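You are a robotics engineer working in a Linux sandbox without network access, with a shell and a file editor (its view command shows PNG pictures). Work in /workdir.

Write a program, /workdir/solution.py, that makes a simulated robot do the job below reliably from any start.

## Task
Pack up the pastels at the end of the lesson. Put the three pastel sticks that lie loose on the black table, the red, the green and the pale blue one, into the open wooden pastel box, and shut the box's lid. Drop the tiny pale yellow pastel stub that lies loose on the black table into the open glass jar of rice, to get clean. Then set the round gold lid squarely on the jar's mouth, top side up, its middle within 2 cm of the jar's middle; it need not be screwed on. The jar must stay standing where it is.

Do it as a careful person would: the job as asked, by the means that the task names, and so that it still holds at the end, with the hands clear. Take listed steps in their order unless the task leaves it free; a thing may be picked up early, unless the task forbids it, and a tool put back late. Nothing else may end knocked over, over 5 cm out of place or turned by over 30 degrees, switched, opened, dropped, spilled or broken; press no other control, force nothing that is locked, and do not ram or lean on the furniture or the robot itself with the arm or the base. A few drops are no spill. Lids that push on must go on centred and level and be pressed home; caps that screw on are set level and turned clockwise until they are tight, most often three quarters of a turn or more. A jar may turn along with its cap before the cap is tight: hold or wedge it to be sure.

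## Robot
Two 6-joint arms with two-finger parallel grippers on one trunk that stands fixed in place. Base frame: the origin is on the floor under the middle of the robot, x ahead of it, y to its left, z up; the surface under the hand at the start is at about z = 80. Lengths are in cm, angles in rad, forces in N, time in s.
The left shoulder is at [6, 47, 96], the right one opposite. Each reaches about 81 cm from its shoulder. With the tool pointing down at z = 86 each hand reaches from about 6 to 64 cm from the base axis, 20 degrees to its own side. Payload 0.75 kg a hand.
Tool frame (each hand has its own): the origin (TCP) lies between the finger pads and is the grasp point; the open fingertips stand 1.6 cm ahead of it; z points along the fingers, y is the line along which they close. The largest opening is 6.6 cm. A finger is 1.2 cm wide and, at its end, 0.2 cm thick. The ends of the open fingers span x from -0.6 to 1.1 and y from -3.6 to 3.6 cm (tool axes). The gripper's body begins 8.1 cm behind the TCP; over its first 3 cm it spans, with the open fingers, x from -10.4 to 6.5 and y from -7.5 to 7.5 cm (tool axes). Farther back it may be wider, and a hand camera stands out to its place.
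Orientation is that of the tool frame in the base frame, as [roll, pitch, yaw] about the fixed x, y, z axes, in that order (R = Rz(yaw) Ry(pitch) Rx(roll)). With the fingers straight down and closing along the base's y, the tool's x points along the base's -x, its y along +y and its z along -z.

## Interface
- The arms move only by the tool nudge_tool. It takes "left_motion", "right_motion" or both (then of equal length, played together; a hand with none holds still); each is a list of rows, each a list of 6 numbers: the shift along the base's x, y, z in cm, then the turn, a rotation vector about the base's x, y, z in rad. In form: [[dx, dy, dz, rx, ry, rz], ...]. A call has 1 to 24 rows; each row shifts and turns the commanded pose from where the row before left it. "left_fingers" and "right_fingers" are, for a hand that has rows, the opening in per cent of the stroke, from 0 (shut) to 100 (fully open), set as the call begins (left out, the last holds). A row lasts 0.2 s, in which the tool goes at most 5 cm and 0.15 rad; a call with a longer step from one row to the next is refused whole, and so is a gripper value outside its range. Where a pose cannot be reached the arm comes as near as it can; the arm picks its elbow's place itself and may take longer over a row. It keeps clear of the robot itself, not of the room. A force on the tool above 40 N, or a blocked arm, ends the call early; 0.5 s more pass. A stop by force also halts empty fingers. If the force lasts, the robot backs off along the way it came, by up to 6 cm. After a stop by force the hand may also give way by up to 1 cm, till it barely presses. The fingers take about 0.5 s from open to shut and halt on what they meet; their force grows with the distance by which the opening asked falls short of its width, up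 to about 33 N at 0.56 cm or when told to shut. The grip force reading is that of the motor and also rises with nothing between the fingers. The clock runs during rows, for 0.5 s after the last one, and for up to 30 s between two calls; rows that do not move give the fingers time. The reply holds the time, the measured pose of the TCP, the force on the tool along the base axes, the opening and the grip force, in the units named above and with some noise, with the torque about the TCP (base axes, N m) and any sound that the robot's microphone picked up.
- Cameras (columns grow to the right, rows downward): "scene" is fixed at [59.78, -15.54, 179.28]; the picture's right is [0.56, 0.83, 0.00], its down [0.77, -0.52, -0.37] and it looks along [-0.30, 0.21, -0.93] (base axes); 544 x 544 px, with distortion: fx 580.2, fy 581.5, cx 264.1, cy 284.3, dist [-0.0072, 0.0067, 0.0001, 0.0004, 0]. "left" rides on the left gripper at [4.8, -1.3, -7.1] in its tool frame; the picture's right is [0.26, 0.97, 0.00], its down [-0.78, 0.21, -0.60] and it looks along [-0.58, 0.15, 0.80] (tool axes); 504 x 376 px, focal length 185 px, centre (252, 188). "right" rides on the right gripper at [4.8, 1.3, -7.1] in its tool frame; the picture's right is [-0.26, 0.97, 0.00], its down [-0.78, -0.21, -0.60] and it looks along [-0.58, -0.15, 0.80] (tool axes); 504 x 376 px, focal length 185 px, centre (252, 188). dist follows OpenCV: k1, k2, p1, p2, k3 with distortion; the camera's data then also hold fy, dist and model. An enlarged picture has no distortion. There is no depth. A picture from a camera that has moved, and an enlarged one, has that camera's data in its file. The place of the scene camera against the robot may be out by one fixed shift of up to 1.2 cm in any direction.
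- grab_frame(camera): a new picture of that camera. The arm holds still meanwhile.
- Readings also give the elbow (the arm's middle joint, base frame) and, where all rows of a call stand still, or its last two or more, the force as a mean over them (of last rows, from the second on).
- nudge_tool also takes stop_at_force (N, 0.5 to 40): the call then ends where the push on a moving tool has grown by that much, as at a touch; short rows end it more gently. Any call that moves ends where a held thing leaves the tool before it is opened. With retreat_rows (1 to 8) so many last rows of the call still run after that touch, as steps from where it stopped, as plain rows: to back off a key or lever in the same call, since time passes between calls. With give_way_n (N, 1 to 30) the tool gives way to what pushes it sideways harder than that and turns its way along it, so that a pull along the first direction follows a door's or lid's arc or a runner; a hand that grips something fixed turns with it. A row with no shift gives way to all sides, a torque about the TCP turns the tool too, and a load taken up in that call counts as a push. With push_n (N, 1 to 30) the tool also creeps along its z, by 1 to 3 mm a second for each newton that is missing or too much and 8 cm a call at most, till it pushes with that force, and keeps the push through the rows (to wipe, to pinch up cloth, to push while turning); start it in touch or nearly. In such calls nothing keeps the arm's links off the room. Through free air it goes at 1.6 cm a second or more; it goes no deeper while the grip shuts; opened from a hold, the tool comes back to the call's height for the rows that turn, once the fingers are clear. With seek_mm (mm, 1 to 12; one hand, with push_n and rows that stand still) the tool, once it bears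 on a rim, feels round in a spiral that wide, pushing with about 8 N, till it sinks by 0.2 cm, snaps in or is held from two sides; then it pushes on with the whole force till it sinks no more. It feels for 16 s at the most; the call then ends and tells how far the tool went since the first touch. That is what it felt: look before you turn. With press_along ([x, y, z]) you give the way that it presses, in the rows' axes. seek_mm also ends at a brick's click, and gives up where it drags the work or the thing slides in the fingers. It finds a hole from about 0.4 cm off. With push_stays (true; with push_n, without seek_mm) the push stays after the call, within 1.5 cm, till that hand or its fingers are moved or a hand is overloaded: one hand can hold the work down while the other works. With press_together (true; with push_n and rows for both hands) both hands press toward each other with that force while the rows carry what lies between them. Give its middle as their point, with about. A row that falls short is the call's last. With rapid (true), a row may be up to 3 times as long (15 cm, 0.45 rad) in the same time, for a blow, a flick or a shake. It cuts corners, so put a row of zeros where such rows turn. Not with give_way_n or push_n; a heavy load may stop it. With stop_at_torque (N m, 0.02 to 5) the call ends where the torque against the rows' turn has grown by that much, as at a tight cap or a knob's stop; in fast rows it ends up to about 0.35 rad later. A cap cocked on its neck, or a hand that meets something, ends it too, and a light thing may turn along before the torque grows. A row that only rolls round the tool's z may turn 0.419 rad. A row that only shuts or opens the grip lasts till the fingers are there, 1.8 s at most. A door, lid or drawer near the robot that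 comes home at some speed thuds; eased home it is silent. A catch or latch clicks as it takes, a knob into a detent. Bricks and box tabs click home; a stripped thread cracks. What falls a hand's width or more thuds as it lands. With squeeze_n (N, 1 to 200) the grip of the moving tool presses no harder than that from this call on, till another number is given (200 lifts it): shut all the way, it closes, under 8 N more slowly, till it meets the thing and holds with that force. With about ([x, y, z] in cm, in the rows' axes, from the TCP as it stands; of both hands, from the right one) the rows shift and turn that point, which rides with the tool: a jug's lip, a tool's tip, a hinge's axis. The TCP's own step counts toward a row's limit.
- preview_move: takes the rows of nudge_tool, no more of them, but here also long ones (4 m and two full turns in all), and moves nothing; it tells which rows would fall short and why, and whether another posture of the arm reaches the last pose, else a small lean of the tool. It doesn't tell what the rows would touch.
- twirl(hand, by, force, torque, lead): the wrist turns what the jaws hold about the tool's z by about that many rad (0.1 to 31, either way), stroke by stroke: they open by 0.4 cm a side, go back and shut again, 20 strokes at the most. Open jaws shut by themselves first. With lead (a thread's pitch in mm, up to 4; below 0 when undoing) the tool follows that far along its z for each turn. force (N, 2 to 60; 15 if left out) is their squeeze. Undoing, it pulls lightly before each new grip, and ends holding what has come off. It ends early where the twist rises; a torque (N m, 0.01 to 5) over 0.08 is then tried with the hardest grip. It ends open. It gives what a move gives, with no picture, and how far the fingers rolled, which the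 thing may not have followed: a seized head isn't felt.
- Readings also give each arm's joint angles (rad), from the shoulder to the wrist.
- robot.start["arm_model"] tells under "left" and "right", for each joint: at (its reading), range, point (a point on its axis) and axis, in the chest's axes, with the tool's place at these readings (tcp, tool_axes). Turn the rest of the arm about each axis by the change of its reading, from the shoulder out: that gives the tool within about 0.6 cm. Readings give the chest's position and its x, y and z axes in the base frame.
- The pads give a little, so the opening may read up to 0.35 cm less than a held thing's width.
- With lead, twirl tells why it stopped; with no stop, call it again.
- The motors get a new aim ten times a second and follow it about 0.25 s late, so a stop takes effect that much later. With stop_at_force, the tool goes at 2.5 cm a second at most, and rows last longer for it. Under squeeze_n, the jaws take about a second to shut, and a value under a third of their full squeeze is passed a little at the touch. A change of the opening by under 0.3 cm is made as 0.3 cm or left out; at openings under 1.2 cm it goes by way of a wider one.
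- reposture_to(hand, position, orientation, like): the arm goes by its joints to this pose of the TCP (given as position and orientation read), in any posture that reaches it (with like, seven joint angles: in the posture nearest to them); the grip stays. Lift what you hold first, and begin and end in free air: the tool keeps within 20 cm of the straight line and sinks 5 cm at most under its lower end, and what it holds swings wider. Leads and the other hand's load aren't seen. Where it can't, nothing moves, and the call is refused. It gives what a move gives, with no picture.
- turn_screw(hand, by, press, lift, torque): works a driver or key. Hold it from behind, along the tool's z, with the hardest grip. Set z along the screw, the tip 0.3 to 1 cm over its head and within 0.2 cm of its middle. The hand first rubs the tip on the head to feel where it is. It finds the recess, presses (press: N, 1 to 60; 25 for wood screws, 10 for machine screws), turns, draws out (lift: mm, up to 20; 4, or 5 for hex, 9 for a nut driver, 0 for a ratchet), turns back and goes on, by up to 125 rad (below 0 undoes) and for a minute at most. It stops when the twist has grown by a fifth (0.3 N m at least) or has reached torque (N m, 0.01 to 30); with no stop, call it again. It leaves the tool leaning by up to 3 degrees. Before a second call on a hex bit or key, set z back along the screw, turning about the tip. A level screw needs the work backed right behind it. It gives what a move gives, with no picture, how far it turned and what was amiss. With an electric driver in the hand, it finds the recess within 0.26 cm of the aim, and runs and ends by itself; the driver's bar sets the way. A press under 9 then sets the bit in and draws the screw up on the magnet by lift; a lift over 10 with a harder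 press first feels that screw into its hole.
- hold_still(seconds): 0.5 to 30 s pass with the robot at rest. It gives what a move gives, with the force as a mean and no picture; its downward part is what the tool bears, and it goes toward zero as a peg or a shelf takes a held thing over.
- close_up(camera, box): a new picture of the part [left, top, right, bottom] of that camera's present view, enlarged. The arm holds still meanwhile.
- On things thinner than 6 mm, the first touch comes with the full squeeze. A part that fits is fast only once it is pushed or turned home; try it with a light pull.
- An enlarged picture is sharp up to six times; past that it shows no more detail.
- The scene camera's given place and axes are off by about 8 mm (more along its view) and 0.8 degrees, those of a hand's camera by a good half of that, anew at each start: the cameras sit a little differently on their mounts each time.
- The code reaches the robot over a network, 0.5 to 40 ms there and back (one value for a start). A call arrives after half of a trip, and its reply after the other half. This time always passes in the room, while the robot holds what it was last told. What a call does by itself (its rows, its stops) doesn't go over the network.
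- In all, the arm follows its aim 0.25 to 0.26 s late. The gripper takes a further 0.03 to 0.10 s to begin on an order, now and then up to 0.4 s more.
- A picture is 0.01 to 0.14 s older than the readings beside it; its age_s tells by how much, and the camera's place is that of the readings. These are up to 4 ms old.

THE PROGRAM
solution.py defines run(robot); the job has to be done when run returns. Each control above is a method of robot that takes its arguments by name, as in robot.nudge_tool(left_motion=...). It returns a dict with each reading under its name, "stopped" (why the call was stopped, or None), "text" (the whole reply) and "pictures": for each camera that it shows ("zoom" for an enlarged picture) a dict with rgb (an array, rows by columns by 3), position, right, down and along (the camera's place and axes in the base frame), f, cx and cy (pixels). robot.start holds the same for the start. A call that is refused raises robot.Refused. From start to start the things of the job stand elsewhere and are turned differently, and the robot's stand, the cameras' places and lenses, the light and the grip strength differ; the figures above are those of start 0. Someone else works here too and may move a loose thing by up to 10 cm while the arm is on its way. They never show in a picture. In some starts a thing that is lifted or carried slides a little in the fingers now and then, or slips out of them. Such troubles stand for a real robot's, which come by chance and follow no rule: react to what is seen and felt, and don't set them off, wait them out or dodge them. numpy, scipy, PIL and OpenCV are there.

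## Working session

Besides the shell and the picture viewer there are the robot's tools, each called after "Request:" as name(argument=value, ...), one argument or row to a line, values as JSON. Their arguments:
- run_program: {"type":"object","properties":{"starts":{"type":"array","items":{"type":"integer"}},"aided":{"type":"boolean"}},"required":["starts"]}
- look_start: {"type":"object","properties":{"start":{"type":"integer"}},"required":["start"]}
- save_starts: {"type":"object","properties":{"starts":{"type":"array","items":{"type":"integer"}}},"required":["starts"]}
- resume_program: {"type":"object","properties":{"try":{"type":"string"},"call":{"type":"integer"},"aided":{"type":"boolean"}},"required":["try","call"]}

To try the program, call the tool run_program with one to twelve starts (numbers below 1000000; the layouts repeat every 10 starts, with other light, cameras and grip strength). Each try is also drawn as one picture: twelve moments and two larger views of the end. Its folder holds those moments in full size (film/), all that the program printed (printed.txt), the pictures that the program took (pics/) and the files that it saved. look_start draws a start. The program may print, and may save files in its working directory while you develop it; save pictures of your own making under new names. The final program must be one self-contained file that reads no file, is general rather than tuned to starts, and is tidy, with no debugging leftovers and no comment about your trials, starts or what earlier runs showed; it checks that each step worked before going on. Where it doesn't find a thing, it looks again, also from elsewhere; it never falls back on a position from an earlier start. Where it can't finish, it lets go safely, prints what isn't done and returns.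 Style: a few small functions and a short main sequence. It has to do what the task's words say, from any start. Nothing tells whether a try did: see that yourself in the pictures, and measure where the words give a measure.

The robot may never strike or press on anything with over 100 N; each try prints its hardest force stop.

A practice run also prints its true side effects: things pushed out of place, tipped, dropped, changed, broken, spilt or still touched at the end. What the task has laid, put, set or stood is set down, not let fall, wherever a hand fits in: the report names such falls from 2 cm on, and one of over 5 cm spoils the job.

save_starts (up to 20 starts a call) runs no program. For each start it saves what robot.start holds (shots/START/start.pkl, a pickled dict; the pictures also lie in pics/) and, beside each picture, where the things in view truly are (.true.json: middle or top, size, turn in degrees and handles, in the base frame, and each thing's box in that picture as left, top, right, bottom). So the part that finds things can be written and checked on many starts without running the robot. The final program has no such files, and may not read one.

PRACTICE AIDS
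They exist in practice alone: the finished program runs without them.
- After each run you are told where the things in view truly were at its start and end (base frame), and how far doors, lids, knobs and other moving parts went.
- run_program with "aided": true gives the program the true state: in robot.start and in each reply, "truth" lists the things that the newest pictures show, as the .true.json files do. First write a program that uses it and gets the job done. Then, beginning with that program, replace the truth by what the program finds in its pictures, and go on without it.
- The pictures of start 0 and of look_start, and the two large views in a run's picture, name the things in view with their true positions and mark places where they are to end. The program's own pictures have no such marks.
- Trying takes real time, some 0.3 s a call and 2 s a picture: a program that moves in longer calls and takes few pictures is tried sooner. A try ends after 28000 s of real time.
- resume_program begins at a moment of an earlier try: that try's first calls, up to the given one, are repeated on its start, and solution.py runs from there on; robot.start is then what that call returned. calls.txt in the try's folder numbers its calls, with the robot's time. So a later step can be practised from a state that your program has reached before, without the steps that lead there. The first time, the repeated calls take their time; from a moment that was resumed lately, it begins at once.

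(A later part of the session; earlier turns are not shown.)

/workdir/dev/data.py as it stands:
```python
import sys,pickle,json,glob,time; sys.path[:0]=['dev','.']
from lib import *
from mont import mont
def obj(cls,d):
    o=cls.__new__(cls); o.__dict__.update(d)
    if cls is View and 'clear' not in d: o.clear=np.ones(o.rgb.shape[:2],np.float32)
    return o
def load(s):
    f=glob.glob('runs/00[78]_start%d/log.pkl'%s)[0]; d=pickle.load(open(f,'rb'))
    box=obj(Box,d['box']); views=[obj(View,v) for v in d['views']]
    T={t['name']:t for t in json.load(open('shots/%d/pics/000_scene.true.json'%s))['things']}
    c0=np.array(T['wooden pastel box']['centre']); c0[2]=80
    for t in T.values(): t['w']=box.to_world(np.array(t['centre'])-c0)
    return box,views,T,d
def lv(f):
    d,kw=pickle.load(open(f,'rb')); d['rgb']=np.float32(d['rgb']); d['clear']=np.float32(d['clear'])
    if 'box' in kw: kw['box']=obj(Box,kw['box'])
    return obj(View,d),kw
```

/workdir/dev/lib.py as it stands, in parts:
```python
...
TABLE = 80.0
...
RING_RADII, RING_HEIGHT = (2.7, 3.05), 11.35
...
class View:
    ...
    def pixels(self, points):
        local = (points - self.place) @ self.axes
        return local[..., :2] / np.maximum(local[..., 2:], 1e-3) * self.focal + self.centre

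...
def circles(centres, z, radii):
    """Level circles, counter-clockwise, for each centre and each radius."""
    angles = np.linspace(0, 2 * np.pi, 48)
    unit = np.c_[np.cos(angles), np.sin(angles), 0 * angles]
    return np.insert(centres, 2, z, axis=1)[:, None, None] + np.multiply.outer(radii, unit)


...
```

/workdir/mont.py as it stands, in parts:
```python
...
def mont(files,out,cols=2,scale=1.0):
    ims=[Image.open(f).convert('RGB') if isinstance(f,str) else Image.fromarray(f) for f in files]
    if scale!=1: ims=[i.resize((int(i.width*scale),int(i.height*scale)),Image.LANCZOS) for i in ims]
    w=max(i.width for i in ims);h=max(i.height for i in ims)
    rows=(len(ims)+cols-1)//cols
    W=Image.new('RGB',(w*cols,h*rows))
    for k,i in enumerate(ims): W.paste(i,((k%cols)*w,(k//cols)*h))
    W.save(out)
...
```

Request:
run_program(
  starts=[20,21,22,23,24,25,26,27,28,29],
  aided=true,
)

```text
start 20: the program ran to its end; ended at 249 s after 231 calls; force stops 0; side effects: none; picture: runs/014_start20/film.png
truly, at the start (base frame, cm): scarlet pastel middle [36.9, 20.1, 80.6], turned 109.0 degrees; wooden pastel box middle [40.0, 2.0, 81.1], turned -90.0 degrees; leaf green pastel middle [41.2, 33.3, 80.6], turned 87.0 degrees; sky blue pastel middle [28.1, 11.0, 80.7], turned 174.0 degrees; pastel box lid middle [51.9, 2.0, 90.5], turned to 104.0 degrees (shut 0.0, open 104.0); butter pastel stub middle [34.0, -20.4, 80.7], turned -31.0 degrees; rice jar middle [42.6, -19.3, 86.4], turned -21.0 degrees; jar lid middle [40.0, -31.0, 80.7], turned -90.0 degrees; white pastel middle [36.0, 12.9, 81.5], turned -1.0 degrees; lemon pastel middle [35.7, 9.4, 81.5], turned 3.0 degrees; rose pastel middle [35.8, -8.9, 81.4], turned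 1.0 degrees; gold pastel middle [36.3, 5.5, 81.4], turned 2.0 degrees; crimson pastel middle [36.0, -5.2, 81.4], turned 0.0 degrees; ochre pastel middle [36.0, 2.1, 81.5], turned -1.0 degrees; cobalt pastel middle [43.8, 9.2, 81.4], turned 2.0 degrees; turquoise pastel middle [44.1, 5.6, 81.4], turned -2.0 degrees
truly, at the end (base frame, cm): wooden pastel box middle [39.9, 2.2, 81.1], turned -90.0 degrees; pastel box lid middle [39.9, 2.2, 83.3], turned to -0.0 degrees (shut 0.0, open 104.0); butter pastel stub middle [42.3, -19.0, 83.3], turned 152.0 degrees; rice jar middle [42.5, -19.2, 86.4], turned -22.0 degrees; jar lid middle [42.5, -19.2, 92.7], turned -91.0 degrees; cream pastel middle [53.8, -47.4, 80.7], turned -52.0 degrees; graphite stick middle [52.1, -24.1, 80.3], turned 122.0 degrees
truly, parts that move: pastel box lid turns from 0 (shut) to 104 (open) degrees: 104 at the start, -0 to 104 on the way, -0 at the end; fixative pump slides from 0 (shut) to 6 (open) mm: -0 at the start, -0 to -0 on the way, -0 at the end

start 21: the program ran to its end; ended at 254 s after 238 calls; force stops 0; side effects: none; picture: runs/014_start21/film.png
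truly, at the start (base frame, cm): scarlet pastel middle [31.6, 21.7, 80.6], turned -32.0 degrees; wooden pastel box middle [40.0, 2.0, 81.1], turned -90.0 degrees; leaf green pastel middle [47.4, 26.6, 80.6], turned 82.0 degrees; sky blue pastel middle [29.1, 7.9, 80.7], turned 96.0 degrees; pastel box lid middle [51.9, 2.0, 90.5], turned to 104.0 degrees (shut 0.0, open 104.0); butter pastel stub middle [35.7, -24.7, 80.7], turned -166.0 degrees; rice jar middle [38.7, -18.4, 86.4], turned -8.0 degrees; jar lid middle [40.0, -31.0, 80.7], turned -90.0 degrees; lemon pastel middle [35.7, 9.4, 81.5], turned 3.0 degrees; white pastel middle [36.0, 12.9, 81.5], turned -1.0 degrees; gold pastel middle [36.3, 5.5, 81.4], turned 2.0 degrees; rose pastel middle [35.8, -8.9, 81.4], turned 1.0 degrees; ochre pastel middle [36.0, 2.1, 81.5], turned -1.0 degrees; crimson pastel middle [36.0, -5.2, 81.4], turned 0.0 degrees; ash grey pastel middle [44.1, -8.9, 81.4], turned 2.0 degrees; cobalt pastel middle [43.8, 9.2, 81.4], turned 2.0 degrees
truly, at the end (base frame, cm): wooden pastel box middle [40.0, 1.9, 81.1], turned -90.0 degrees; pastel box lid middle [39.9, 1.9, 83.3], turned to -0.0 degrees (shut 0.0, open 104.0); butter pastel stub middle [38.2, -18.5, 83.3], turned 101.0 degrees; rice jar middle [38.8, -18.4, 86.4], turned -7.0 degrees; jar lid middle [38.8, -18.4, 92.7], turned -101.0 degrees; cream pastel middle [53.8, -47.4, 80.7], turned -52.0 degrees; graphite stick middle [52.1, -24.1, 80.3], turned 122.0 degrees
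truly, parts that move: pastel box lid turns from 0 (shut) to 104 (open) degrees: 104 at the start, -0 to 104 on the way, -0 at the end; fixative pump slides from 0 (shut) to 6 (open) mm: -0 at the start, -0 to -0 on the way, -0 at the end

start 22: the program ran to its end; ended at 312 s after 274 calls; force stops 0; side effects: rice jar/cap is still touched; picture: runs/014_start22/film.png
truly, at the start (base frame, cm): scarlet pastel middle [38.9, 37.1, 80.6], turned 19.0 degrees; wooden pastel box middle [45.0, 12.0, 81.1], turned -90.0 degrees; leaf green pastel middle [48.6, 41.0, 80.6], turned -49.0 degrees; sky blue pastel middle [31.4, 23.0, 80.7], turned 89.0 degrees; pastel box lid middle [56.9, 12.0, 90.5], turned to 104.0 degrees (shut 0.0, open 104.0); butter pastel stub middle [50.8, -15.1, 80.7], turned -82.0 degrees; rice jar middle [43.1, -7.7, 86.4], turned -90.0 degrees; jar lid middle [45.0, -21.0, 80.7], turned -90.0 degrees; white pastel middle [41.0, 22.9, 81.5], turned -1.0 degrees; lemon pastel middle [40.7, 19.4, 81.5], turned 3.0 degrees; gold pastel middle [41.3, 15.5, 81.4], turned 2.0 degrees; rose pastel middle [40.8, 1.1, 81.4], turned 1.0 degrees; crimson pastel middle [41.0, 4.8, 81.4], turned 0.0 degrees; ochre pastel middle [41.1, 12.1, 81.5], turned -1.0 degrees; cobalt pastel middle [48.8, 19.2, 81.4], turned 2.0 degrees; turquoise pastel middle [49.1, 15.6, 81.4], turned -2.0 degrees
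truly, at the end (base frame, cm): wooden pastel box middle [45.0, 12.1, 81.1], turned -90.0 degrees; pastel box lid middle [44.9, 12.1, 83.3], turned to -0.0 degrees (shut 0.0, open 104.0); butter pastel stub middle [43.2, -8.3, 83.2], turned -100.0 degrees; rice jar middle [43.1, -7.7, 86.4], turned -90.0 degrees; jar lid middle [22.6, -41.5, 109.1], turned -122.0 degrees
truly, parts that move: pastel box lid turns from 0 (shut) to 104 (open) degrees: 104 at the start, -0 to 104 on the way, -0 at the end; fixative pump slides from 0 (shut) to 6 (open) mm: -0 at the start, -0 to -0 on the way, -0 at the end
the jar is not where it was seen
the jar is not where it was seen
the jar is not where it was seen
the jar is not where it was seen

start 23: the program ran to its end; ended at 235 s after 227 calls; force stops 0; side effects: none; picture: runs/014_start23/film.png
truly, at the start (base frame, cm): scarlet pastel middle [36.3, 29.7, 80.6], turned -8.0 degrees; wooden pastel box middle [40.0, 12.0, 81.1], turned -90.0 degrees; leaf green pastel middle [38.1, 41.7, 80.6], turned -157.0 degrees; sky blue pastel middle [26.8, 13.7, 80.7], turned 53.0 degrees; pastel box lid middle [51.9, 12.0, 90.5], turned to 104.0 degrees (shut 0.0, open 104.0); butter pastel stub middle [27.3, -28.2, 80.7], turned -123.0 degrees; rice jar middle [33.2, -7.2, 86.4], turned -100.0 degrees; jar lid middle [40.0, -21.0, 80.7], turned -90.0 degrees; white pastel middle [36.0, 22.9, 81.5], turned -1.0 degrees; lemon pastel middle [35.7, 19.4, 81.5], turned 3.0 degrees; rose pastel middle [35.8, 1.1, 81.4], turned 1.0 degrees; gold pastel middle [36.3, 15.5, 81.4], turned 2.0 degrees; cobalt pastel middle [43.8, 19.2, 81.4], turned 2.0 degrees; crimson pastel middle [36.0, 4.8,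 81.4], turned 0.0 degrees; ochre pastel middle [36.0, 12.1, 81.5], turned -1.0 degrees; turquoise pastel middle [44.1, 15.6, 81.4], turned -2.0 degrees
truly, at the end (base frame, cm): wooden pastel box middle [40.0, 11.9, 81.1], turned -90.0 degrees; pastel box lid middle [39.9, 11.9, 83.3], turned to -0.0 degrees (shut 0.0, open 104.0); butter pastel stub middle [33.1, -7.5, 83.2], turned -104.0 degrees; rice jar middle [33.2, -7.1, 86.4], turned -102.0 degrees; jar lid middle [33.2, -7.1, 92.7], turned -51.0 degrees; cream pastel middle [53.8, -37.4, 80.7], turned -52.0 degrees
truly, parts that move: pastel box lid turns from 0 (shut) to 104 (open) degrees: 104 at the start, -0 to 104 on the way, -0 at the end; fixative pump slides from 0 (shut) to 6 (open) mm: -0 at the start, -0 to -0 on the way, -0 at the end

start 24: the program ran to its end; ended at 261 s after 245 calls; force stops 0; side effects: none; picture: runs/014_start24/film.png
truly, at the start (base frame, cm): scarlet pastel middle [41.3, 23.9, 80.6], turned -30.0 degrees; wooden pastel box middle [40.0, -3.0, 81.1], turned -90.0 degrees; leaf green pastel middle [47.9, 18.7, 80.6], turned 6.0 degrees; sky blue pastel middle [24.6, 11.5, 80.7], turned -34.0 degrees; pastel box lid middle [51.9, -3.0, 90.5], turned to 104.0 degrees (shut 0.0, open 104.0); butter pastel stub middle [30.3, -34.1, 80.7], turned -72.0 degrees; rice jar middle [41.9, -25.3, 86.4], turned 162.0 degrees; jar lid middle [40.0, -36.0, 80.7], turned -90.0 degrees; lemon pastel middle [35.7, 4.4, 81.5], turned 3.0 degrees; white pastel middle [36.0, 7.9, 81.5], turned -1.0 degrees; gold pastel middle [36.3, 0.5, 81.4], turned 2.0 degrees; ochre pastel middle [36.0, -2.9, 81.5], turned -1.0 degrees; rose pastel middle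 [35.8, -13.9, 81.4], turned 1.0 degrees; cobalt pastel middle [43.8, 4.2, 81.4], turned 2.0 degrees; turquoise pastel middle [44.1, 0.6, 81.4], turned -2.0 degrees; crimson pastel middle [36.0, -10.2, 81.4], turned 0.0 degrees
truly, at the end (base frame, cm): wooden pastel box middle [40.0, -3.1, 81.1], turned -90.0 degrees; pastel box lid middle [39.9, -3.1, 83.3], turned to -0.0 degrees (shut 0.0, open 104.0); butter pastel stub middle [41.9, -25.2, 83.2], turned -151.0 degrees; rice jar middle [41.9, -25.3, 86.4], turned 161.0 degrees; jar lid middle [41.9, -25.3, 92.7], turned 161.0 degrees; graphite stick middle [52.1, -29.1, 80.3], turned 122.0 degrees; cream pastel middle [53.8, -52.4, 80.7], turned -52.0 degrees
truly, parts that move: pastel box lid turns from 0 (shut) to 104 (open) degrees: 104 at the start, -0 to 104 on the way, -0 at the end

start 25: the program ran to its end; ended at 257 s after 231 calls; force stops 0; side effects: none; picture: runs/014_start25/film.png
truly, at the start (base frame, cm): scarlet pastel middle [31.4, 26.1, 80.6], turned 164.0 degrees; wooden pastel box middle [40.0, 7.0, 81.1], turned -90.0 degrees; leaf green pastel middle [42.2, 38.2, 80.6], turned -51.0 degrees; sky blue pastel middle [24.3, 19.3, 80.7], turned -63.0 degrees; pastel box lid middle [51.9, 7.0, 90.5], turned to 104.0 degrees (shut 0.0, open 104.0); butter pastel stub middle [37.0, -10.6, 80.7], turned -66.0 degrees; rice jar middle [40.2, -17.6, 86.4], turned 82.0 degrees; jar lid middle [40.0, -26.0, 80.7], turned -90.0 degrees; lemon pastel middle [35.7, 14.4, 81.5], turned 3.0 degrees; white pastel middle [36.0, 17.9, 81.5], turned -1.0 degrees; rose pastel middle [35.8, -3.9, 81.4], turned 1.0 degrees; gold pastel middle [36.3, 10.5, 81.4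], turned 2.0 degrees; crimson pastel middle [36.0, -0.2, 81.4], turned 0.0 degrees; ochre pastel middle [36.0, 7.1, 81.5], turned -1.0 degrees; cobalt pastel middle [43.8, 14.2, 81.4], turned 2.0 degrees; turquoise pastel middle [44.1, 10.6, 81.4], turned -2.0 degrees
truly, at the end (base frame, cm): wooden pastel box middle [39.9, 7.1, 81.1], turned -90.0 degrees; pastel box lid middle [39.9, 7.1, 83.3], turned to -0.0 degrees (shut 0.0, open 104.0); butter pastel stub middle [40.1, -18.0, 83.2], turned -154.0 degrees; rice jar middle [40.2, -17.6, 86.4], turned 82.0 degrees; jar lid middle [39.6, -17.8, 93.1], turned -125.0 degrees; cream pastel middle [53.8, -42.4, 80.7], turned -52.0 degrees
truly, parts that move: pastel box lid turns from 0 (shut) to 104 (open) degrees: 104 at the start, -0 to 104 on the way, -0 at the end; fixative pump slides from 0 (shut) to 6 (open) mm: -0 at the start, -0 to -0 on the way, -0 at the end

start 26: the program ran to its end; ended at 277 s after 252 calls; force stops 0; side effects: none; picture: runs/014_start26/film.png
truly, at the start (base frame, cm): scarlet pastel middle [36.6, 33.2, 80.6], turned -171.0 degrees; wooden pastel box middle [45.0, 7.0, 81.1], turned -90.0 degrees; leaf green pastel middle [45.9, 25.8, 80.6], turned -51.0 degrees; sky blue pastel middle [29.9, 17.3, 80.7], turned -37.0 degrees; pastel box lid middle [56.9, 7.0, 90.5], turned to 104.0 degrees (shut 0.0, open 104.0); butter pastel stub middle [33.6, -22.6, 80.7], turned -75.0 degrees; rice jar middle [46.9, -13.6, 86.4], turned 15.0 degrees; jar lid middle [45.0, -26.0, 80.7], turned -90.0 degrees; lemon pastel middle [40.7, 14.4, 81.5], turned 3.0 degrees; gold pastel middle [41.3, 10.5, 81.4], turned 2.0 degrees; white pastel middle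 [41.0, 17.9, 81.5], turned -1.0 degrees; rose pastel middle [40.8, -3.9, 81.4], turned 1.0 degrees; ochre pastel middle [41.0, 7.1, 81.5], turned -1.0 degrees; crimson pastel middle [41.0, -0.2, 81.4], turned 0.0 degrees; cobalt pastel middle [48.8, 14.2, 81.4], turned 2.0 degrees; turquoise pastel middle [49.1, 10.6, 81.4], turned -2.0 degrees
truly, at the end (base frame, cm): wooden pastel box middle [45.2, 6.3, 81.1], turned -89.0 degrees; pastel box lid middle [45.1, 6.3, 83.3], turned to -0.0 degrees (shut 0.0, open 104.0); butter pastel stub middle [46.5, -13.6, 83.3], turned -117.0 degrees; rice jar middle [46.9, -13.6, 86.4], turned 16.0 degrees; jar lid middle [46.9, -13.6, 92.7], turned -74.0 degrees
truly, parts that move: pastel box lid turns from 0 (shut) to 104 (open) degrees: 104 at the start, -0 to 104 on the way, -0 at the end; fixative pump slides from 0 (shut) to 6 (open) mm: -0 at the start, -0 to -0 on the way, -0 at the end

start 27: the program ran to its end; ended at 274 s after 244 calls; force stops 0; side effects: none; picture: runs/014_start27/film.png
truly, at the start (base frame, cm): scarlet pastel middle [34.5, 26.4, 80.6], turned -15.0 degrees; wooden pastel box middle [45.0, 2.0, 81.1], turned -90.0 degrees; leaf green pastel middle [43.6, 19.8, 80.6], turned 94.0 degrees; sky blue pastel middle [29.8, 17.2, 80.7], turned 151.0 degrees; pastel box lid middle [56.9, 2.0, 90.5], turned to 104.0 degrees (shut 0.0, open 104.0); butter pastel stub middle [38.9, -35.3, 80.7], turned 19.0 degrees; rice jar middle [49.8, -17.1, 86.4], turned -96.0 degrees; jar lid middle [45.0, -31.0, 80.7], turned -90.0 degrees; lemon pastel middle [40.7, 9.4, 81.5], turned 3.0 degrees; white pastel middle [41.0, 12.9, 81.5], turned -1.0 degrees; gold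 pastel middle [41.3, 5.5, 81.4], turned 2.0 degrees; ochre pastel middle [41.0, 2.1, 81.5], turned -1.0 degrees; crimson pastel middle [41.0, -5.2, 81.4], turned 0.0 degrees; rose pastel middle [40.8, -8.9, 81.4], turned 1.0 degrees; cobalt pastel middle [48.8, 9.2, 81.4], turned 2.0 degrees; turquoise pastel middle [49.1, 5.6, 81.4], turned -2.0 degrees
truly, at the end (base frame, cm): wooden pastel box middle [45.0, 2.0, 81.1], turned -90.0 degrees; pastel box lid middle [44.9, 2.0, 83.3], turned to -0.0 degrees (shut 0.0, open 104.0); butter pastel stub middle [49.8, -17.8, 83.3], turned -92.0 degrees; rice jar middle [49.8, -17.1, 86.4], turned -96.0 degrees; jar lid middle [49.8, -17.1, 92.7], turned -48.0 degrees
truly, parts that move: pastel box lid turns from 0 (shut) to 104 (open) degrees: 104 at the start, -0 to 104 on the way, -0 at the end; fixative pump slides from 0 (shut) to 6 (open) mm: -0 at the start, -0 to -0 on the way, -0 at the end
the green stick is not where it was seen

start 28: the program ran to its end; ended at 249 s after 228 calls; force stops 0; side effects: none; picture: runs/014_start28/film.png
truly, at the start (base frame, cm): scarlet pastel middle [32.0, 34.0, 80.6], turned -20.0 degrees; wooden pastel box middle [40.0, 12.0, 81.1], turned -90.0 degrees; leaf green pastel middle [44.8, 43.8, 80.6], turned -95.0 degrees; sky blue pastel middle [30.0, 29.0, 80.7], turned 25.0 degrees; pastel box lid middle [51.9, 12.0, 90.5], turned to 104.0 degrees (shut 0.0, open 104.0); butter pastel stub middle [25.0, -10.9, 80.7], turned 53.0 degrees; rice jar middle [40.8, -8.0, 86.4], turned -42.0 degrees; jar lid middle [40.0, -21.0, 80.7], turned -90.0 degrees; rose pastel middle [35.8, 1.1, 81.4], turned 1.0 degrees; crimson pastel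 middle [36.0, 4.8, 81.4], turned 0.0 degrees; lemon pastel middle [35.7, 19.4, 81.5], turned 3.0 degrees; white pastel middle [36.0, 22.9, 81.5], turned -1.0 degrees; gold pastel middle [36.3, 15.5, 81.4], turned 2.0 degrees; ash grey pastel middle [44.1, 1.1, 81.4], turned 2.0 degrees; ochre pastel middle [36.0, 12.1, 81.5], turned -1.0 degrees; umber pastel middle [44.1, 4.6, 81.5], turned 3.0 degrees
truly, at the end (base frame, cm): wooden pastel box middle [40.2, 11.7, 81.1], turned -90.0 degrees; pastel box lid middle [40.1, 11.7, 83.3], turned to -0.0 degrees (shut 0.0, open 104.0); butter pastel stub middle [40.7, -8.2, 83.1], turned 64.0 degrees; rice jar middle [40.9, -8.1, 86.4], turned -42.0 degrees; jar lid middle [40.9, -8.1, 92.7], turned -46.0 degrees; cream pastel middle [53.8, -37.4, 80.7], turned -52.0 degrees
truly, parts that move: pastel box lid turns from 0 (shut) to 104 (open) degrees: 104 at the start, -0 to 104 on the way, -0 at the end; fixative pump slides from 0 (shut) to 6 (open) mm: -0 at the start, -0 to -0 on the way, -0 at the end

start 29: the program ran to its end; ended at 252 s after 230 calls; force stops 0; side effects: none; picture: runs/014_start29/film.png
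truly, at the start (base frame, cm): scarlet pastel middle [33.7, 29.9, 80.6], turned -41.0 degrees; wooden pastel box middle [40.0, 12.0, 81.1], turned -90.0 degrees; leaf green pastel middle [48.7, 37.9, 80.6], turned -101.0 degrees; sky blue pastel middle [24.5, 22.9, 80.7], turned 55.0 degrees; pastel box lid middle [51.9, 12.0, 90.5], turned to 104.0 degrees (shut 0.0, open 104.0); butter pastel stub middle [28.2, -23.3, 80.7], turned -111.0 degrees; rice jar middle [34.0, -11.2, 86.4], turned -132.0 degrees; jar lid middle [40.0, -21.0, 80.7], turned -90.0 degrees; rose pastel middle [35.8, 1.1, 81.4], turned 1.0 degrees; crimson pastel middle [36.0, 4.8, 81.4], turned 0.0 degrees; lemon pastel middle [35.7, 19.4, 81.5], turned 3.0 degrees; white pastel middle [36.0, 22.9, 81.5], turned -1.0 degrees; ash grey pastel middle [44.1, 1.1, 81.4], turned 2.0 degrees; gold pastel middle [36.3, 15.5, 81.4], turned 2.0 degrees; ochre pastel middle [36.0, 12.1, 81.5], turned -1.0 degrees; umber pastel middle [44.1, 4.6, 81.5], turned 3.0 degrees
truly, at the end (base frame, cm): wooden pastel box middle [39.9, 12.1, 81.1], turned -90.0 degrees; pastel box lid middle [39.9, 12.1, 83.3], turned to -0.0 degrees (shut 0.0, open 104.0); butter pastel stub middle [34.1, -11.3, 83.2], turned -19.0 degrees; rice jar middle [33.9, -11.3, 86.4], turned -133.0 degrees; jar lid middle [33.9, -11.3, 92.7], turned -112.0 degrees; cream pastel middle [53.8, -37.4, 80.7], turned -52.0 degrees
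truly, parts that move: pastel box lid turns from 0 (shut) to 104 (open) degrees: 104 at the start, -0 to 104 on the way, -0 at the end; fixative pump slides from 0 (shut) to 6 (open) mm: -0 at the start, -0 to -0 on the way, -0 at the end
```

```bash
cd /workdir; grep -n "plan lid" -A45 runs/014_start25/log.txt | cut -c1-190; echo; grep -n "seen jar\|plan lid\|TROUBLE\|INRICE" runs/014_start22/log.txt | cut -c1-190; grep -H "SEAT\|AJAR\|INRICE" runs/014_*/log.txt | cut -c6-100
```

```text
205:plan lid right 25 75.0 6.6 30 cost 3.3
206-   grip right 6.6 -> 6.6 0.0
207-  travel right t 225.2 [ 39.71 -28.6   86.61] height 95.0 fold 0 gap 2.1 rows 15
208-   arrived [0.04 0.02 0.18]
209-   move [ 39.71 -28.6   86.61] err [-0.05 -0.01 -0.08] [ 0.32  0.25 -0.22] [2.8, -0.1, 5.9]
210-  look right [ 40.28 -28.97  86.83] shift [-0.1  -2.55  0.07] turn [ 0.05 -0.12 -3.28] new [ 0.62 -0.35  0.3 ] [ 0.13 -0.31 -0.77] area 238
211-  seen lid [-0.01 -0.08  0.  ] 0.0 0.1
212-   move [ 39.7  -28.67  83.61] err [-0.08 -0.03 -0.09] [-0.03  0.1   0.11] [2.5, -0.4, 5.8]
213-  look right [ 39.58 -28.77  83.51] shift [-0.15 -2.61  0.05] turn [ 0.01 -0.29 -3.36] new [ 0.05 -0.05  0.04] [ 0.   -0.22 -0.21] area 169
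214-  seen lid [0.09 0.01 0.  ] 0.0 0.13
215-   move [ 39.79 -28.67  82.21] err [-0.13  0.05 -0.15] [-0.09  0.09  0.1 ] [1.0, -0.6, 6.1]
216-   move [ 39.79 -28.67  82.21] err [-0.    0.08 -0.11] [ 0.06 -0.    0.19] [-2.7, -0.5, -8.5]
217-   move [ 39.79 -28.67  81.61] err [-0.07 -0.05  0.11] [ 0.18 -0.42 -0.1 ] [2.8, 0.7, 6.4]
218-   move [ 39.79 -28.67  81.22] err [-0.19 -0.12 -0.26] [-0.23  0.45  0.13] [-10.8, -4.5, 4.9]
219-   move [ 39.79 -28.67  80.61] err [-0.07 -0.09 -0.15] [-0.2   0.34  0.02] [-11.2, -5.0, 4.5]
220-   lower left -0.15 pressed 0
221-   grip right 0 -> 6.04 12.2
222-   move [ 39.79 -28.67  84.11] err [-0.15 -0.01 -0.43] [-0.04  0.29 -0.09] [-0.7, 0.2, -10.4]
223-  travel right t 238.5 [ 40.91 -19.41  96.41] height 96.5 fold 0 gap 2.0 rows 17
224-   arrived [-0.04 -0.11  0.07]
225-   move [ 40.91 -19.41  96.41] err [0.09 0.21 0.13] [ 0.33 -0.22 -0.03] [-10.9, -10.4, -3.8]
226-  look right [ 40.86 -19.19  96.48] shift [-0.54 -1.95  0.11] turn [ 1.88 -0.06 -2.42] new [-0.13 -0.01 -0.05] [ 0.14  0.18 -0.17] area 90
227-  seen jar [-0.13 -0.07  0.  ] 0.33
228-   move [ 40.78 -19.48  95.41] err [ 0.   -0.13  0.  ] [-0.21  0.09  0.02] [0.9, 1.5, 6.2]
229-  look right [ 40.78 -19.62  95.44] shift [-0.54 -1.95  0.14] turn [ 1.93 -0.12 -2.44] new [-0.1  0.  -0. ] [ 0.14  0.1  -0.17] area 90
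230-  seen jar [ 0.08 -0.07  0.  ] 0.42
231-   move [ 39.82 -20.15  94.31] err [ 0.05 -0.06 -0.18] [-0.29  0.16 -0.25] [13.2, 10.6, -0.3]
232-   move [ 39.82 -20.15  94.31] err [0.03 0.04 0.04] [ 0.16 -0.18 -0.17] [12.9, 11.6, 0.3]
233-   move [ 39.82 -20.15  93.81] err [-0.09  0.07  0.19] [ 0.39 -0.39  0.21] [1.0, 1.1, 5.9]
234-   move [ 39.82 -20.15  93.81] err [ 0.03 -0.03 -0.  ] [-0.05 -0.05  0.13] [-11.2, -9.4, -3.2]
235-   move [ 39.82 -20.15  93.31] err [-0.04 -0.21 -0.09] [-0.29  0.16 -0.31] [0.8, 0.6, 5.9]
236-   move [ 39.82 -20.15  92.72] err [0.08 0.12 0.36] [ 0.7  -0.39 -0.3 ] [1.8, 1.6, 10.9]
237-   move [ 39.82 -20.15  92.57] err [0.06 0.12 0.25] [ 0.47 -0.19 -0.34] [1.6, 1.3, 13.5]
238-   lower left 1.41 pressed 0.6
239-SEAT -0.59
240-   grip right 7.08 -> 6.6 0.1
241-   move [ 39.73 -20.25  97.04] err [0.08 0.15 0.  ] [-0.05 -0.43 -0.13] [1.7, -0.6, -8.5]
242-  travel right t 252.9 [ 24. -42. 109.] height 84.5 fold 0 gap 4.01 rows 12
243-   arrived [0.01 0.19 0.14]
244-   move [ 24. -42. 109.] err [-0.11 -0.01 -0.05] [-0.11  0.01  0.13] [10.9, 4.6, 6.2]

179:  seen jar [ 0.04 -0.18  0.  ] 0.3
182:  seen jar [0.03 0.1  0.  ] 0.31
194:  seen jar [0.04 0.07 0.  ] 0.34
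197:  seen jar [0.01 0.02 0.  ] 0.31
198:INRICE right 270 -15 True 0.06
199:plan lid right 15 30.0 6.6 60 cost 1.03
222:  seen jar [-0.12  0.12  0.  ] 0.57
225:  seen jar [-0.54 -0.47  0.  ] 0.66
226:TROUBLE the jar is not where it was seen
241:  seen jar [-0.12  0.11  0.  ] 0.57
244:  seen jar [-0.44 -0.45  0.  ] 0.68
245:TROUBLE the jar is not where it was seen
260:  seen jar [-0.09  0.11  0.  ] 0.55
263:  seen jar [0.06 0.06 0.  ] 0.68
264:TROUBLE the jar is not where it was seen
279:  seen jar [-0.09  0.14  0.  ] 0.58
282:  seen jar [-0.47 -0.49  0.  ] 0.66
283:TROUBLE the jar is not where it was seen
014_start20/log.txt:AJAR -0.23
014_start20/log.txt:INRICE right 330 0 True 0.04
014_start20/log.txt:SEAT -1.61
014_start21/log.txt:AJAR -0.2
014_start21/log.txt:INRICE right 0 0 True 0.04
014_start21/log.txt:SEAT -1.74
014_start22/log.txt:AJAR -0.25
014_start22/log.txt:INRICE right 270 -15 True 0.06
014_start23/log.txt:AJAR -0.23
014_start23/log.txt:INRICE right 60 10 True 0.14
014_start23/log.txt:SEAT -0.55
014_start24/log.txt:AJAR -0.19
014_start24/log.txt:INRICE right 30 0 True 0.07
014_start24/log.txt:SEAT -1.65
014_start25/log.txt:AJAR -0.28
014_start25/log.txt:INRICE right 30 0 True 0.02
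014_start25/log.txt:SEAT -0.59
014_start26/log.txt:AJAR -0.17
014_start26/log.txt:INRICE right 270 -15 True 0.05
014_start26/log.txt:SEAT -1.6
014_start27/log.txt:AJAR -0.19
014_start27/log.txt:INRICE right 270 -15 True 0.05
014_start27/log.txt:SEAT -1.14
014_start28/log.txt:AJAR -0.14
014_start28/log.txt:INRICE right 60 10 True 0.04
014_start28/log.txt:SEAT -1.74
014_start29/log.txt:AJAR -0.29
014_start29/log.txt:INRICE right 60 0 True 0.05
014_start29/log.txt:SEAT -1.93
```

```bash
cd /workdir && ls runs/014_start22 | tr '\n' ' '; ls runs/014_start25 | tr '\n' ' '; cat mont.py
```

```text
calls.txt film film.png log.txt notes.pkl pics printed.txt solution.py v001_box.pkl v002_tile.pkl v003_tile.pkl v004_tile.pkl v005_tile.pkl v006_tile.pkl v007_tile.pkl v008_tile.pkl v009_tile.pkl v010_look.pkl v011_look.pkl v012_redstick.pkl v013_whole.pkl v014_look.pkl v015_redstick.pkl v016_whole.pkl v017_gripped.pkl v018_look.pkl v019_look.pkl v020_held.pkl v021_look.pkl v022_slot.pkl v023_look.pkl v024_greenstick.pkl v025_whole.pkl v026_look.pkl v027_greenstick.pkl v028_whole.pkl v029_gripped.pkl v030_look.pkl v031_look.pkl v032_held.pkl v033_look.pkl v034_slot.pkl v035_look.pkl v036_bluestick.pkl v037_whole.pkl v038_look.pkl v039_bluestick.pkl v040_whole.pkl v041_gripped.pkl v042_look.pkl v043_look.pkl v044_held.pkl v045_look.pkl v046_slot.pkl v047_look.pkl v048_look.pkl v049_look.pkl v050_look.pkl v051_look.pkl v052_stub.pkl v053_whole.pkl v054_look.pkl v055_stub.pkl v056_whole.pkl v057_gripped.pkl v058_look.pkl v059_jar.pkl v060_look.pkl v061_jar.pkl v062_look.pkl v063_jar.pkl v064_look.pkl v065_jar.pkl v066_look.pkl v067_lid.pkl v068_whole.pkl v069_look.pkl v070_lid.pkl v071_whole.pkl v072_gripped.pkl v073_look.pkl v074_jar.pkl v075_look.pkl v076_jar.pkl v077_tile.pkl v078_tile.pkl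 v079_tile.pkl v080_tile.pkl v081_tile.pkl v082_tile.pkl v083_tile.pkl v084_tile.pkl v085_look.pkl v086_jar.pkl v087_look.pkl v088_jar.pkl v089_tile.pkl v090_tile.pkl v091_tile.pkl v092_tile.pkl v093_tile.pkl v094_tile.pkl v095_tile.pkl v096_tile.pkl v097_look.pkl v098_jar.pkl v099_look.pkl v100_jar.pkl v101_tile.pkl v102_tile.pkl v103_tile.pkl v104_tile.pkl v105_tile.pkl v106_tile.pkl v107_tile.pkl v108_tile.pkl v109_look.pkl v110_jar.pkl v111_look.pkl v112_jar.pkl calls.txt film film.png log.txt notes.pkl pics printed.txt solution.py v001_box.pkl v002_tile.pkl v003_tile.pkl v004_tile.pkl v005_tile.pkl v006_tile.pkl v007_tile.pkl v008_tile.pkl v009_tile.pkl v010_look.pkl v011_look.pkl v012_redstick.pkl v013_whole.pkl v014_look.pkl v015_redstick.pkl v016_whole.pkl v017_gripped.pkl v018_look.pkl v019_look.pkl v020_held.pkl v021_look.pkl v022_slot.pkl v023_look.pkl v024_greenstick.pkl v025_whole.pkl v026_look.pkl v027_greenstick.pkl v028_whole.pkl v029_gripped.pkl v030_look.pkl v031_look.pkl v032_held.pkl v033_look.pkl v034_slot.pkl v035_look.pkl v036_bluestick.pkl v037_whole.pkl v038_look.pkl v039_bluestick.pkl v040_whole.pkl v041_gripped.pkl v042_look.pkl v043_look.pkl v044_held.pkl v045_look.pkl v046_slot.pkl v047_look.pkl v048_look.pkl v049_look.pkl v050_look.pkl v051_look.pkl v052_stub.pkl v053_whole.pkl v054_look.pkl v055_stub.pkl v056_whole.pkl v057_gripped.pkl v058_look.pkl v059_jar.pkl v060_look.pkl v061_jar.pkl v062_look.pkl v063_jar.pkl v064_look.pkl v065_jar.pkl v066_look.pkl v067_lid.pkl v068_whole.pkl v069_look.pkl v070_lid.pkl v071_whole.pkl v072_gripped.pkl v073_look.pkl v074_jar.pkl v075_look.pkl v076_jar.pkl v077_held.pkl v078_capped.pkl import sys
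from PIL import Image
def mont(files,out,cols=2,scale=1.0):
    ims=[Image.open(f).convert('RGB') if isinstance(f,str) else Image.fromarray(f) for f in files]
    if scale!=1: ims=[i.resize((int(i.width*scale),int(i.height*scale)),Image.LANCZOS) for i in ims]
    w=max(i.width for i in ims);h=max(i.height for i in ims)
    rows=(len(ims)+cols-1)//cols
    W=Image.new('RGB',(w*cols,h*rows))
    for k,i in enumerate(ims): W.paste(i,((k%cols)*w,(k//cols)*h))
    W.save(out)
if __name__=='__main__':
    mont(sys.argv[4:],sys.argv[1],int(sys.argv[2]),float(sys.argv[3]))
```

```bash
cd /workdir && cat > dev/t13.py <<'EOF'
from data import *
ims=[]
def draw(v,c,z,radii,col):
    im=v._im
    for cur in circles(np.array([c[:2]]),z,radii)[0]:
        for p in v.pixels(cur): cv2.circle(im,tuple(np.int32(p).tolist()),1,col,-1)
for f in sys.argv[1:]:
    v,kw=lv(f); v._im=np.ascontiguousarray(np.uint8(v.rgb*(0.6+0.4*v.clear[...,None])))
    if 'expected' in kw and 'jar' in f:
        draw(v,kw['expected'][1],TABLE+RING_HEIGHT,RING_RADII,(255,0,0))
    if 'jar' in kw: draw(v,kw['jar'],TABLE+RING_HEIGHT,RING_RADII,(255,0,0))
    ims.append(v._im)
    t=kw['truth']
    if t and t[0]:
        print(f,[(x['name'],x['centre'],x.get('yaw')) for x in t[0] if 'jar' in x['name']])
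mont(ims,'pics/m.png',3,0.9)
EOF
python3 dev/t13.py runs/014_start22/v072_gripped.pkl runs/014_start22/v074_jar.pkl runs/014_start22/v076_jar.pkl runs/014_start25/v07[24678]_*.pkl
```

```text
runs/014_start22/v072_gripped.pkl [('rice jar', [43.1, -7.7, 86.4], -90.0), ('jar lid', [45.1, -20.9, 80.8], -90.0)]
runs/014_start22/v074_jar.pkl [('rice jar', [43.1, -7.7, 86.4], -90.0), ('jar lid', [44.2, -6.4, 96.8], -60.0)]
runs/014_start22/v076_jar.pkl [('rice jar', [43.1, -7.7, 86.4], -90.0), ('jar lid', [43.9, -6.3, 95.3], -61.0)]
runs/014_start25/v072_gripped.pkl [('rice jar', [40.2, -17.6, 86.4], 82.0), ('jar lid', [40.2, -26.0, 80.8], -90.0)]
runs/014_start25/v074_jar.pkl [('rice jar', [40.2, -17.6, 86.4], 82.0), ('jar lid', [41.4, -16.7, 97.0], -135.0)]
runs/014_start25/v076_jar.pkl [('rice jar', [40.2, -17.6, 86.4], 82.0), ('jar lid', [41.2, -17.0, 95.8], -135.0)]
runs/014_start25/v077_held.pkl [('rice jar', [40.2, -17.6, 86.4], 82.0), ('jar lid', [41.2, -17.0, 95.8], -135.0)]
runs/014_start25/v078_capped.pkl [('rice jar', [40.2, -17.6, 86.4], 82.0), ('jar lid', [39.6, -17.8, 93.1], -125.0)]
```

View /workdir/pics/m.png

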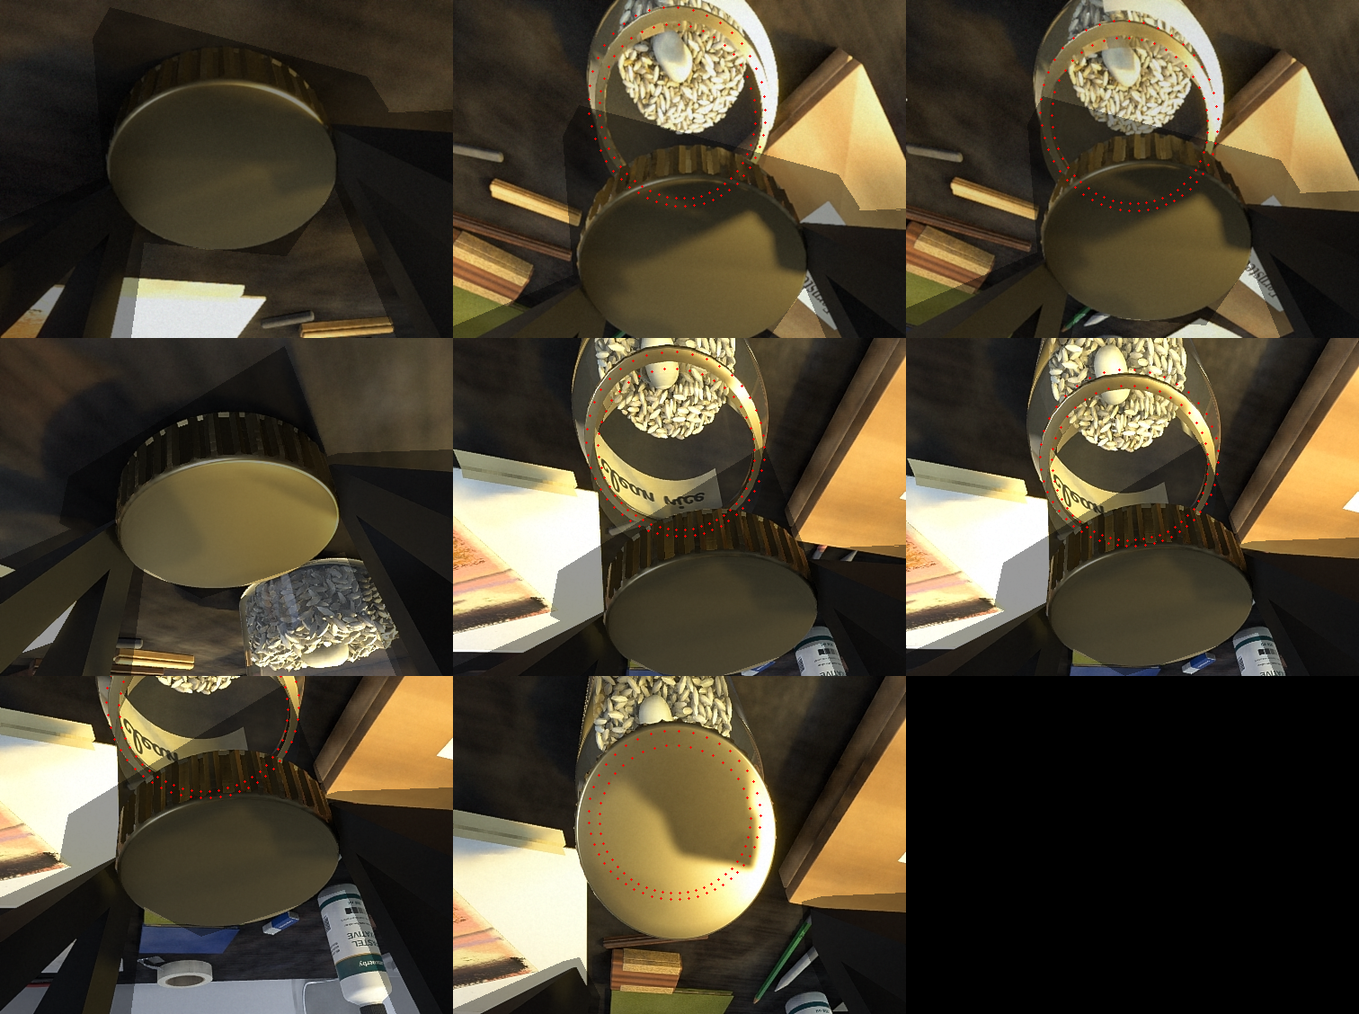

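```bash
cd /workdir && grep -n "found\|green\|TROUBLE" runs/014_start27/log.txt | cut -c1-170; ls runs/014_start27 | sed -n 28,50p | tr '\n' ' '; python3 - <<'EOF'
import pickle,glob
for s in range(20,30):
    N=pickle.load(open('runs/014_start%d/notes.pkl'%s,'rb'))
    last={}
    for i,(side,rows,opt,r) in enumerate(N):
        for t in r.get('truth') or []:
            n=t['name']; c=t['centre']
            if n in last and n!='pastel box lid':
                d=sum((a-b)**2 for a,b in zip(c,last[n]))**.5
                tip=r[side+'_position']
                far=sum((a-b)**2 for a,b in zip(c,tip))**.5
                if d>0.25 and far>5: print(s,i,r['time'],n,last[n],'->',c,'tip',tip)
            last[n]=c
EOF
```

```text
4:found red stick [-10.37  24.38   0.68] 164.1 1.12
5:found green stick [-1.36 17.83  0.68] 94.43 0.62
6:found blue stick [-15.1   15.16   0.68] 149.48 2.42
7:found stub [ -6.19 -37.22   0.68] -162.08 0.11
8:found lid [ -0.08 -33.01   1.5 ] 0.0 0.08
9:found jar [  4.57 -19.08  11.35] 0.0 0.43
10:slots {'red stick': (-1, -1), 'green stick': (1, 0), 'blue stick': (1, 3)}
48:plan green stick left 35 274.43 3.2 -0.08 cost 1.95
54:  seen green stick NONE
55:TROUBLE the green stick is not where it was seen
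60:found red stick None None None
61:found green stick [-1.37 17.8   0.68] 94.5 0.55
62:found blue stick [-15.11  15.14   0.68] 149.76 2.42
63:found stub [ -6.13 -37.24   0.68] -162.79 0.11
64:found lid [ -0.   -33.02   1.5 ] 0.0 0.08
65:found jar [  4.71 -19.06  11.35] 0.0 0.43
66:plan green stick left 35 274.5 3.2 -0.16 cost 1.88
72:  seen green stick [ 0.02 -0.3  -0.  ] 94.42 0.97
75:  seen green stick [ 0.03  0.01 -0.  ] 94.64 0.42
v020_held.pkl v021_look.pkl v022_slot.pkl v023_look.pkl v024_greenstick.pkl v025_whole.pkl v026_box.pkl v027_tile.pkl v028_tile.pkl v029_tile.pkl v030_tile.pkl v031_tile.pkl v032_tile.pkl v033_tile.pkl v034_tile.pkl v035_look.pkl v036_greenstick.pkl v037_whole.pkl v038_look.pkl v039_greenstick.pkl v040_whole.pkl v041_gripped.pkl v042_look.pkl 20 121 207.6 butter pastel stub [42.4, -19.3, 92.5] -> [42.3, -19.1, 83.4] tip [43.51, -20.25, 93.56]
21 128 212.2 butter pastel stub [38.4, -18.4, 92.5] -> [38.1, -18.5, 83.3] tip [38.07, -17.98, 93.9]
22 117 212.1 butter pastel stub [43.0, -8.0, 92.5] -> [43.2, -8.3, 83.2] tip [42.8, -8.18, 93.43]
23 115 193.2 butter pastel stub [33.1, -7.4, 92.4] -> [33.1, -7.6, 83.2] tip [32.87, -6.81, 93.28]
24 132 215.3 butter pastel stub [42.0, -25.4, 92.8] -> [41.9, -25.2, 83.3] tip [42.41, -25.33, 93.47]
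25 124 217.4 butter pastel stub [40.1, -17.8, 92.5] -> [40.1, -18.0, 83.2] tip [41.06, -17.8, 93.61]
26 92 155.6 scarlet pastel [40.6, 3.2, 81.4] -> [40.8, 2.6, 81.4] tip [41.17, 18.25, 88.28]
26 92 155.6 wooden pastel box [45.0, 7.0, 81.1] -> [45.2, 6.3, 81.1] tip [41.17, 18.25, 88.28]
26 92 155.6 leaf green pastel [48.6, 7.1, 81.4] -> [48.8, 6.5, 81.4] tip [41.17, 18.25, 88.28]
26 92 155.6 sky blue pastel [48.7, 18.0, 81.5] -> [48.9, 17.4, 81.5] tip [41.17, 18.25, 88.28]
26 92 155.6 white pastel [40.9, 17.9, 81.5] -> [41.1, 17.3, 81.5] tip [41.17, 18.25, 88.28]
26 92 155.6 lemon pastel [40.7, 14.4, 81.5] -> [40.8, 13.7, 81.5] tip [41.17, 18.25, 88.28]
26 92 155.6 gold pastel [41.2, 10.5, 81.4] -> [41.4, 9.9, 81.4] tip [41.17, 18.25, 88.28]
26 92 155.6 cobalt pastel [48.7, 14.2, 81.4] -> [48.9, 13.6, 81.4] tip [41.17, 18.25, 88.28]
26 92 155.6 ochre pastel [41.0, 7.1, 81.5] -> [41.2, 6.4, 81.5] tip [41.17, 18.25, 88.28]
26 92 155.6 turquoise pastel [49.1, 10.5, 81.4] -> [49.3, 9.9, 81.4] tip [41.17, 18.25, 88.28]
26 92 155.6 pine green pastel [49.2, 3.4, 81.4] -> [49.4, 2.8, 81.4] tip [41.17, 18.25, 88.28]
26 92 155.6 crimson pastel [41.0, -0.2, 81.4] -> [41.3, -0.9, 81.4] tip [41.17, 18.25, 88.28]
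26 108 185.5 rose pastel [40.8, -3.9, 81.4] -> [41.1, -4.6, 81.4] tip [37.51, -21.23, 100.43]
26 108 185.5 ash grey pastel [49.1, -3.9, 81.4] -> [49.4, -4.5, 81.4] tip [37.51, -21.23, 100.43]
26 108 185.5 umber pastel [49.1, -0.4, 81.5] -> [49.4, -1.0, 81.5] tip [37.51, -21.23, 100.43]
26 130 218.2 butter pastel stub [46.4, -13.8, 93.3] -> [46.4, -13.5, 83.4] tip [46.42, -14.13, 94.17]
27 119 228.4 butter pastel stub [49.9, -17.3, 92.5] -> [49.8, -17.8, 83.3] tip [49.8, -17.82, 93.51]
27 148 265.0 rice jar [49.9, -17.1, 86.4] -> [49.6, -17.2, 86.5] tip [49.23, -17.29, 94.1]
28 99 176.7 rose pastel [35.8, 1.1, 81.4] -> [36.0, 0.8, 81.4] tip [31.34, -16.88, 100.43]
28 99 176.7 ash grey pastel [44.1, 1.1, 81.4] -> [44.3, 0.9, 81.4] tip [31.34, -16.88, 100.43]
28 99 176.7 umber pastel [44.1, 4.6, 81.5] -> [44.3, 4.4, 81.5] tip [31.34, -16.88, 100.43]
28 119 208.1 butter pastel stub [40.6, -8.2, 93.0] -> [40.6, -8.2, 83.0] tip [40.59, -7.56, 93.65]
29 117 208.4 butter pastel stub [34.0, -11.3, 92.8] -> [34.2, -11.2, 83.3] tip [34.34, -11.1, 93.63]
29 146 243.1 rice jar [34.0, -11.2, 86.4] -> [33.8, -11.4, 86.5] tip [34.21, -11.39, 93.42]
```

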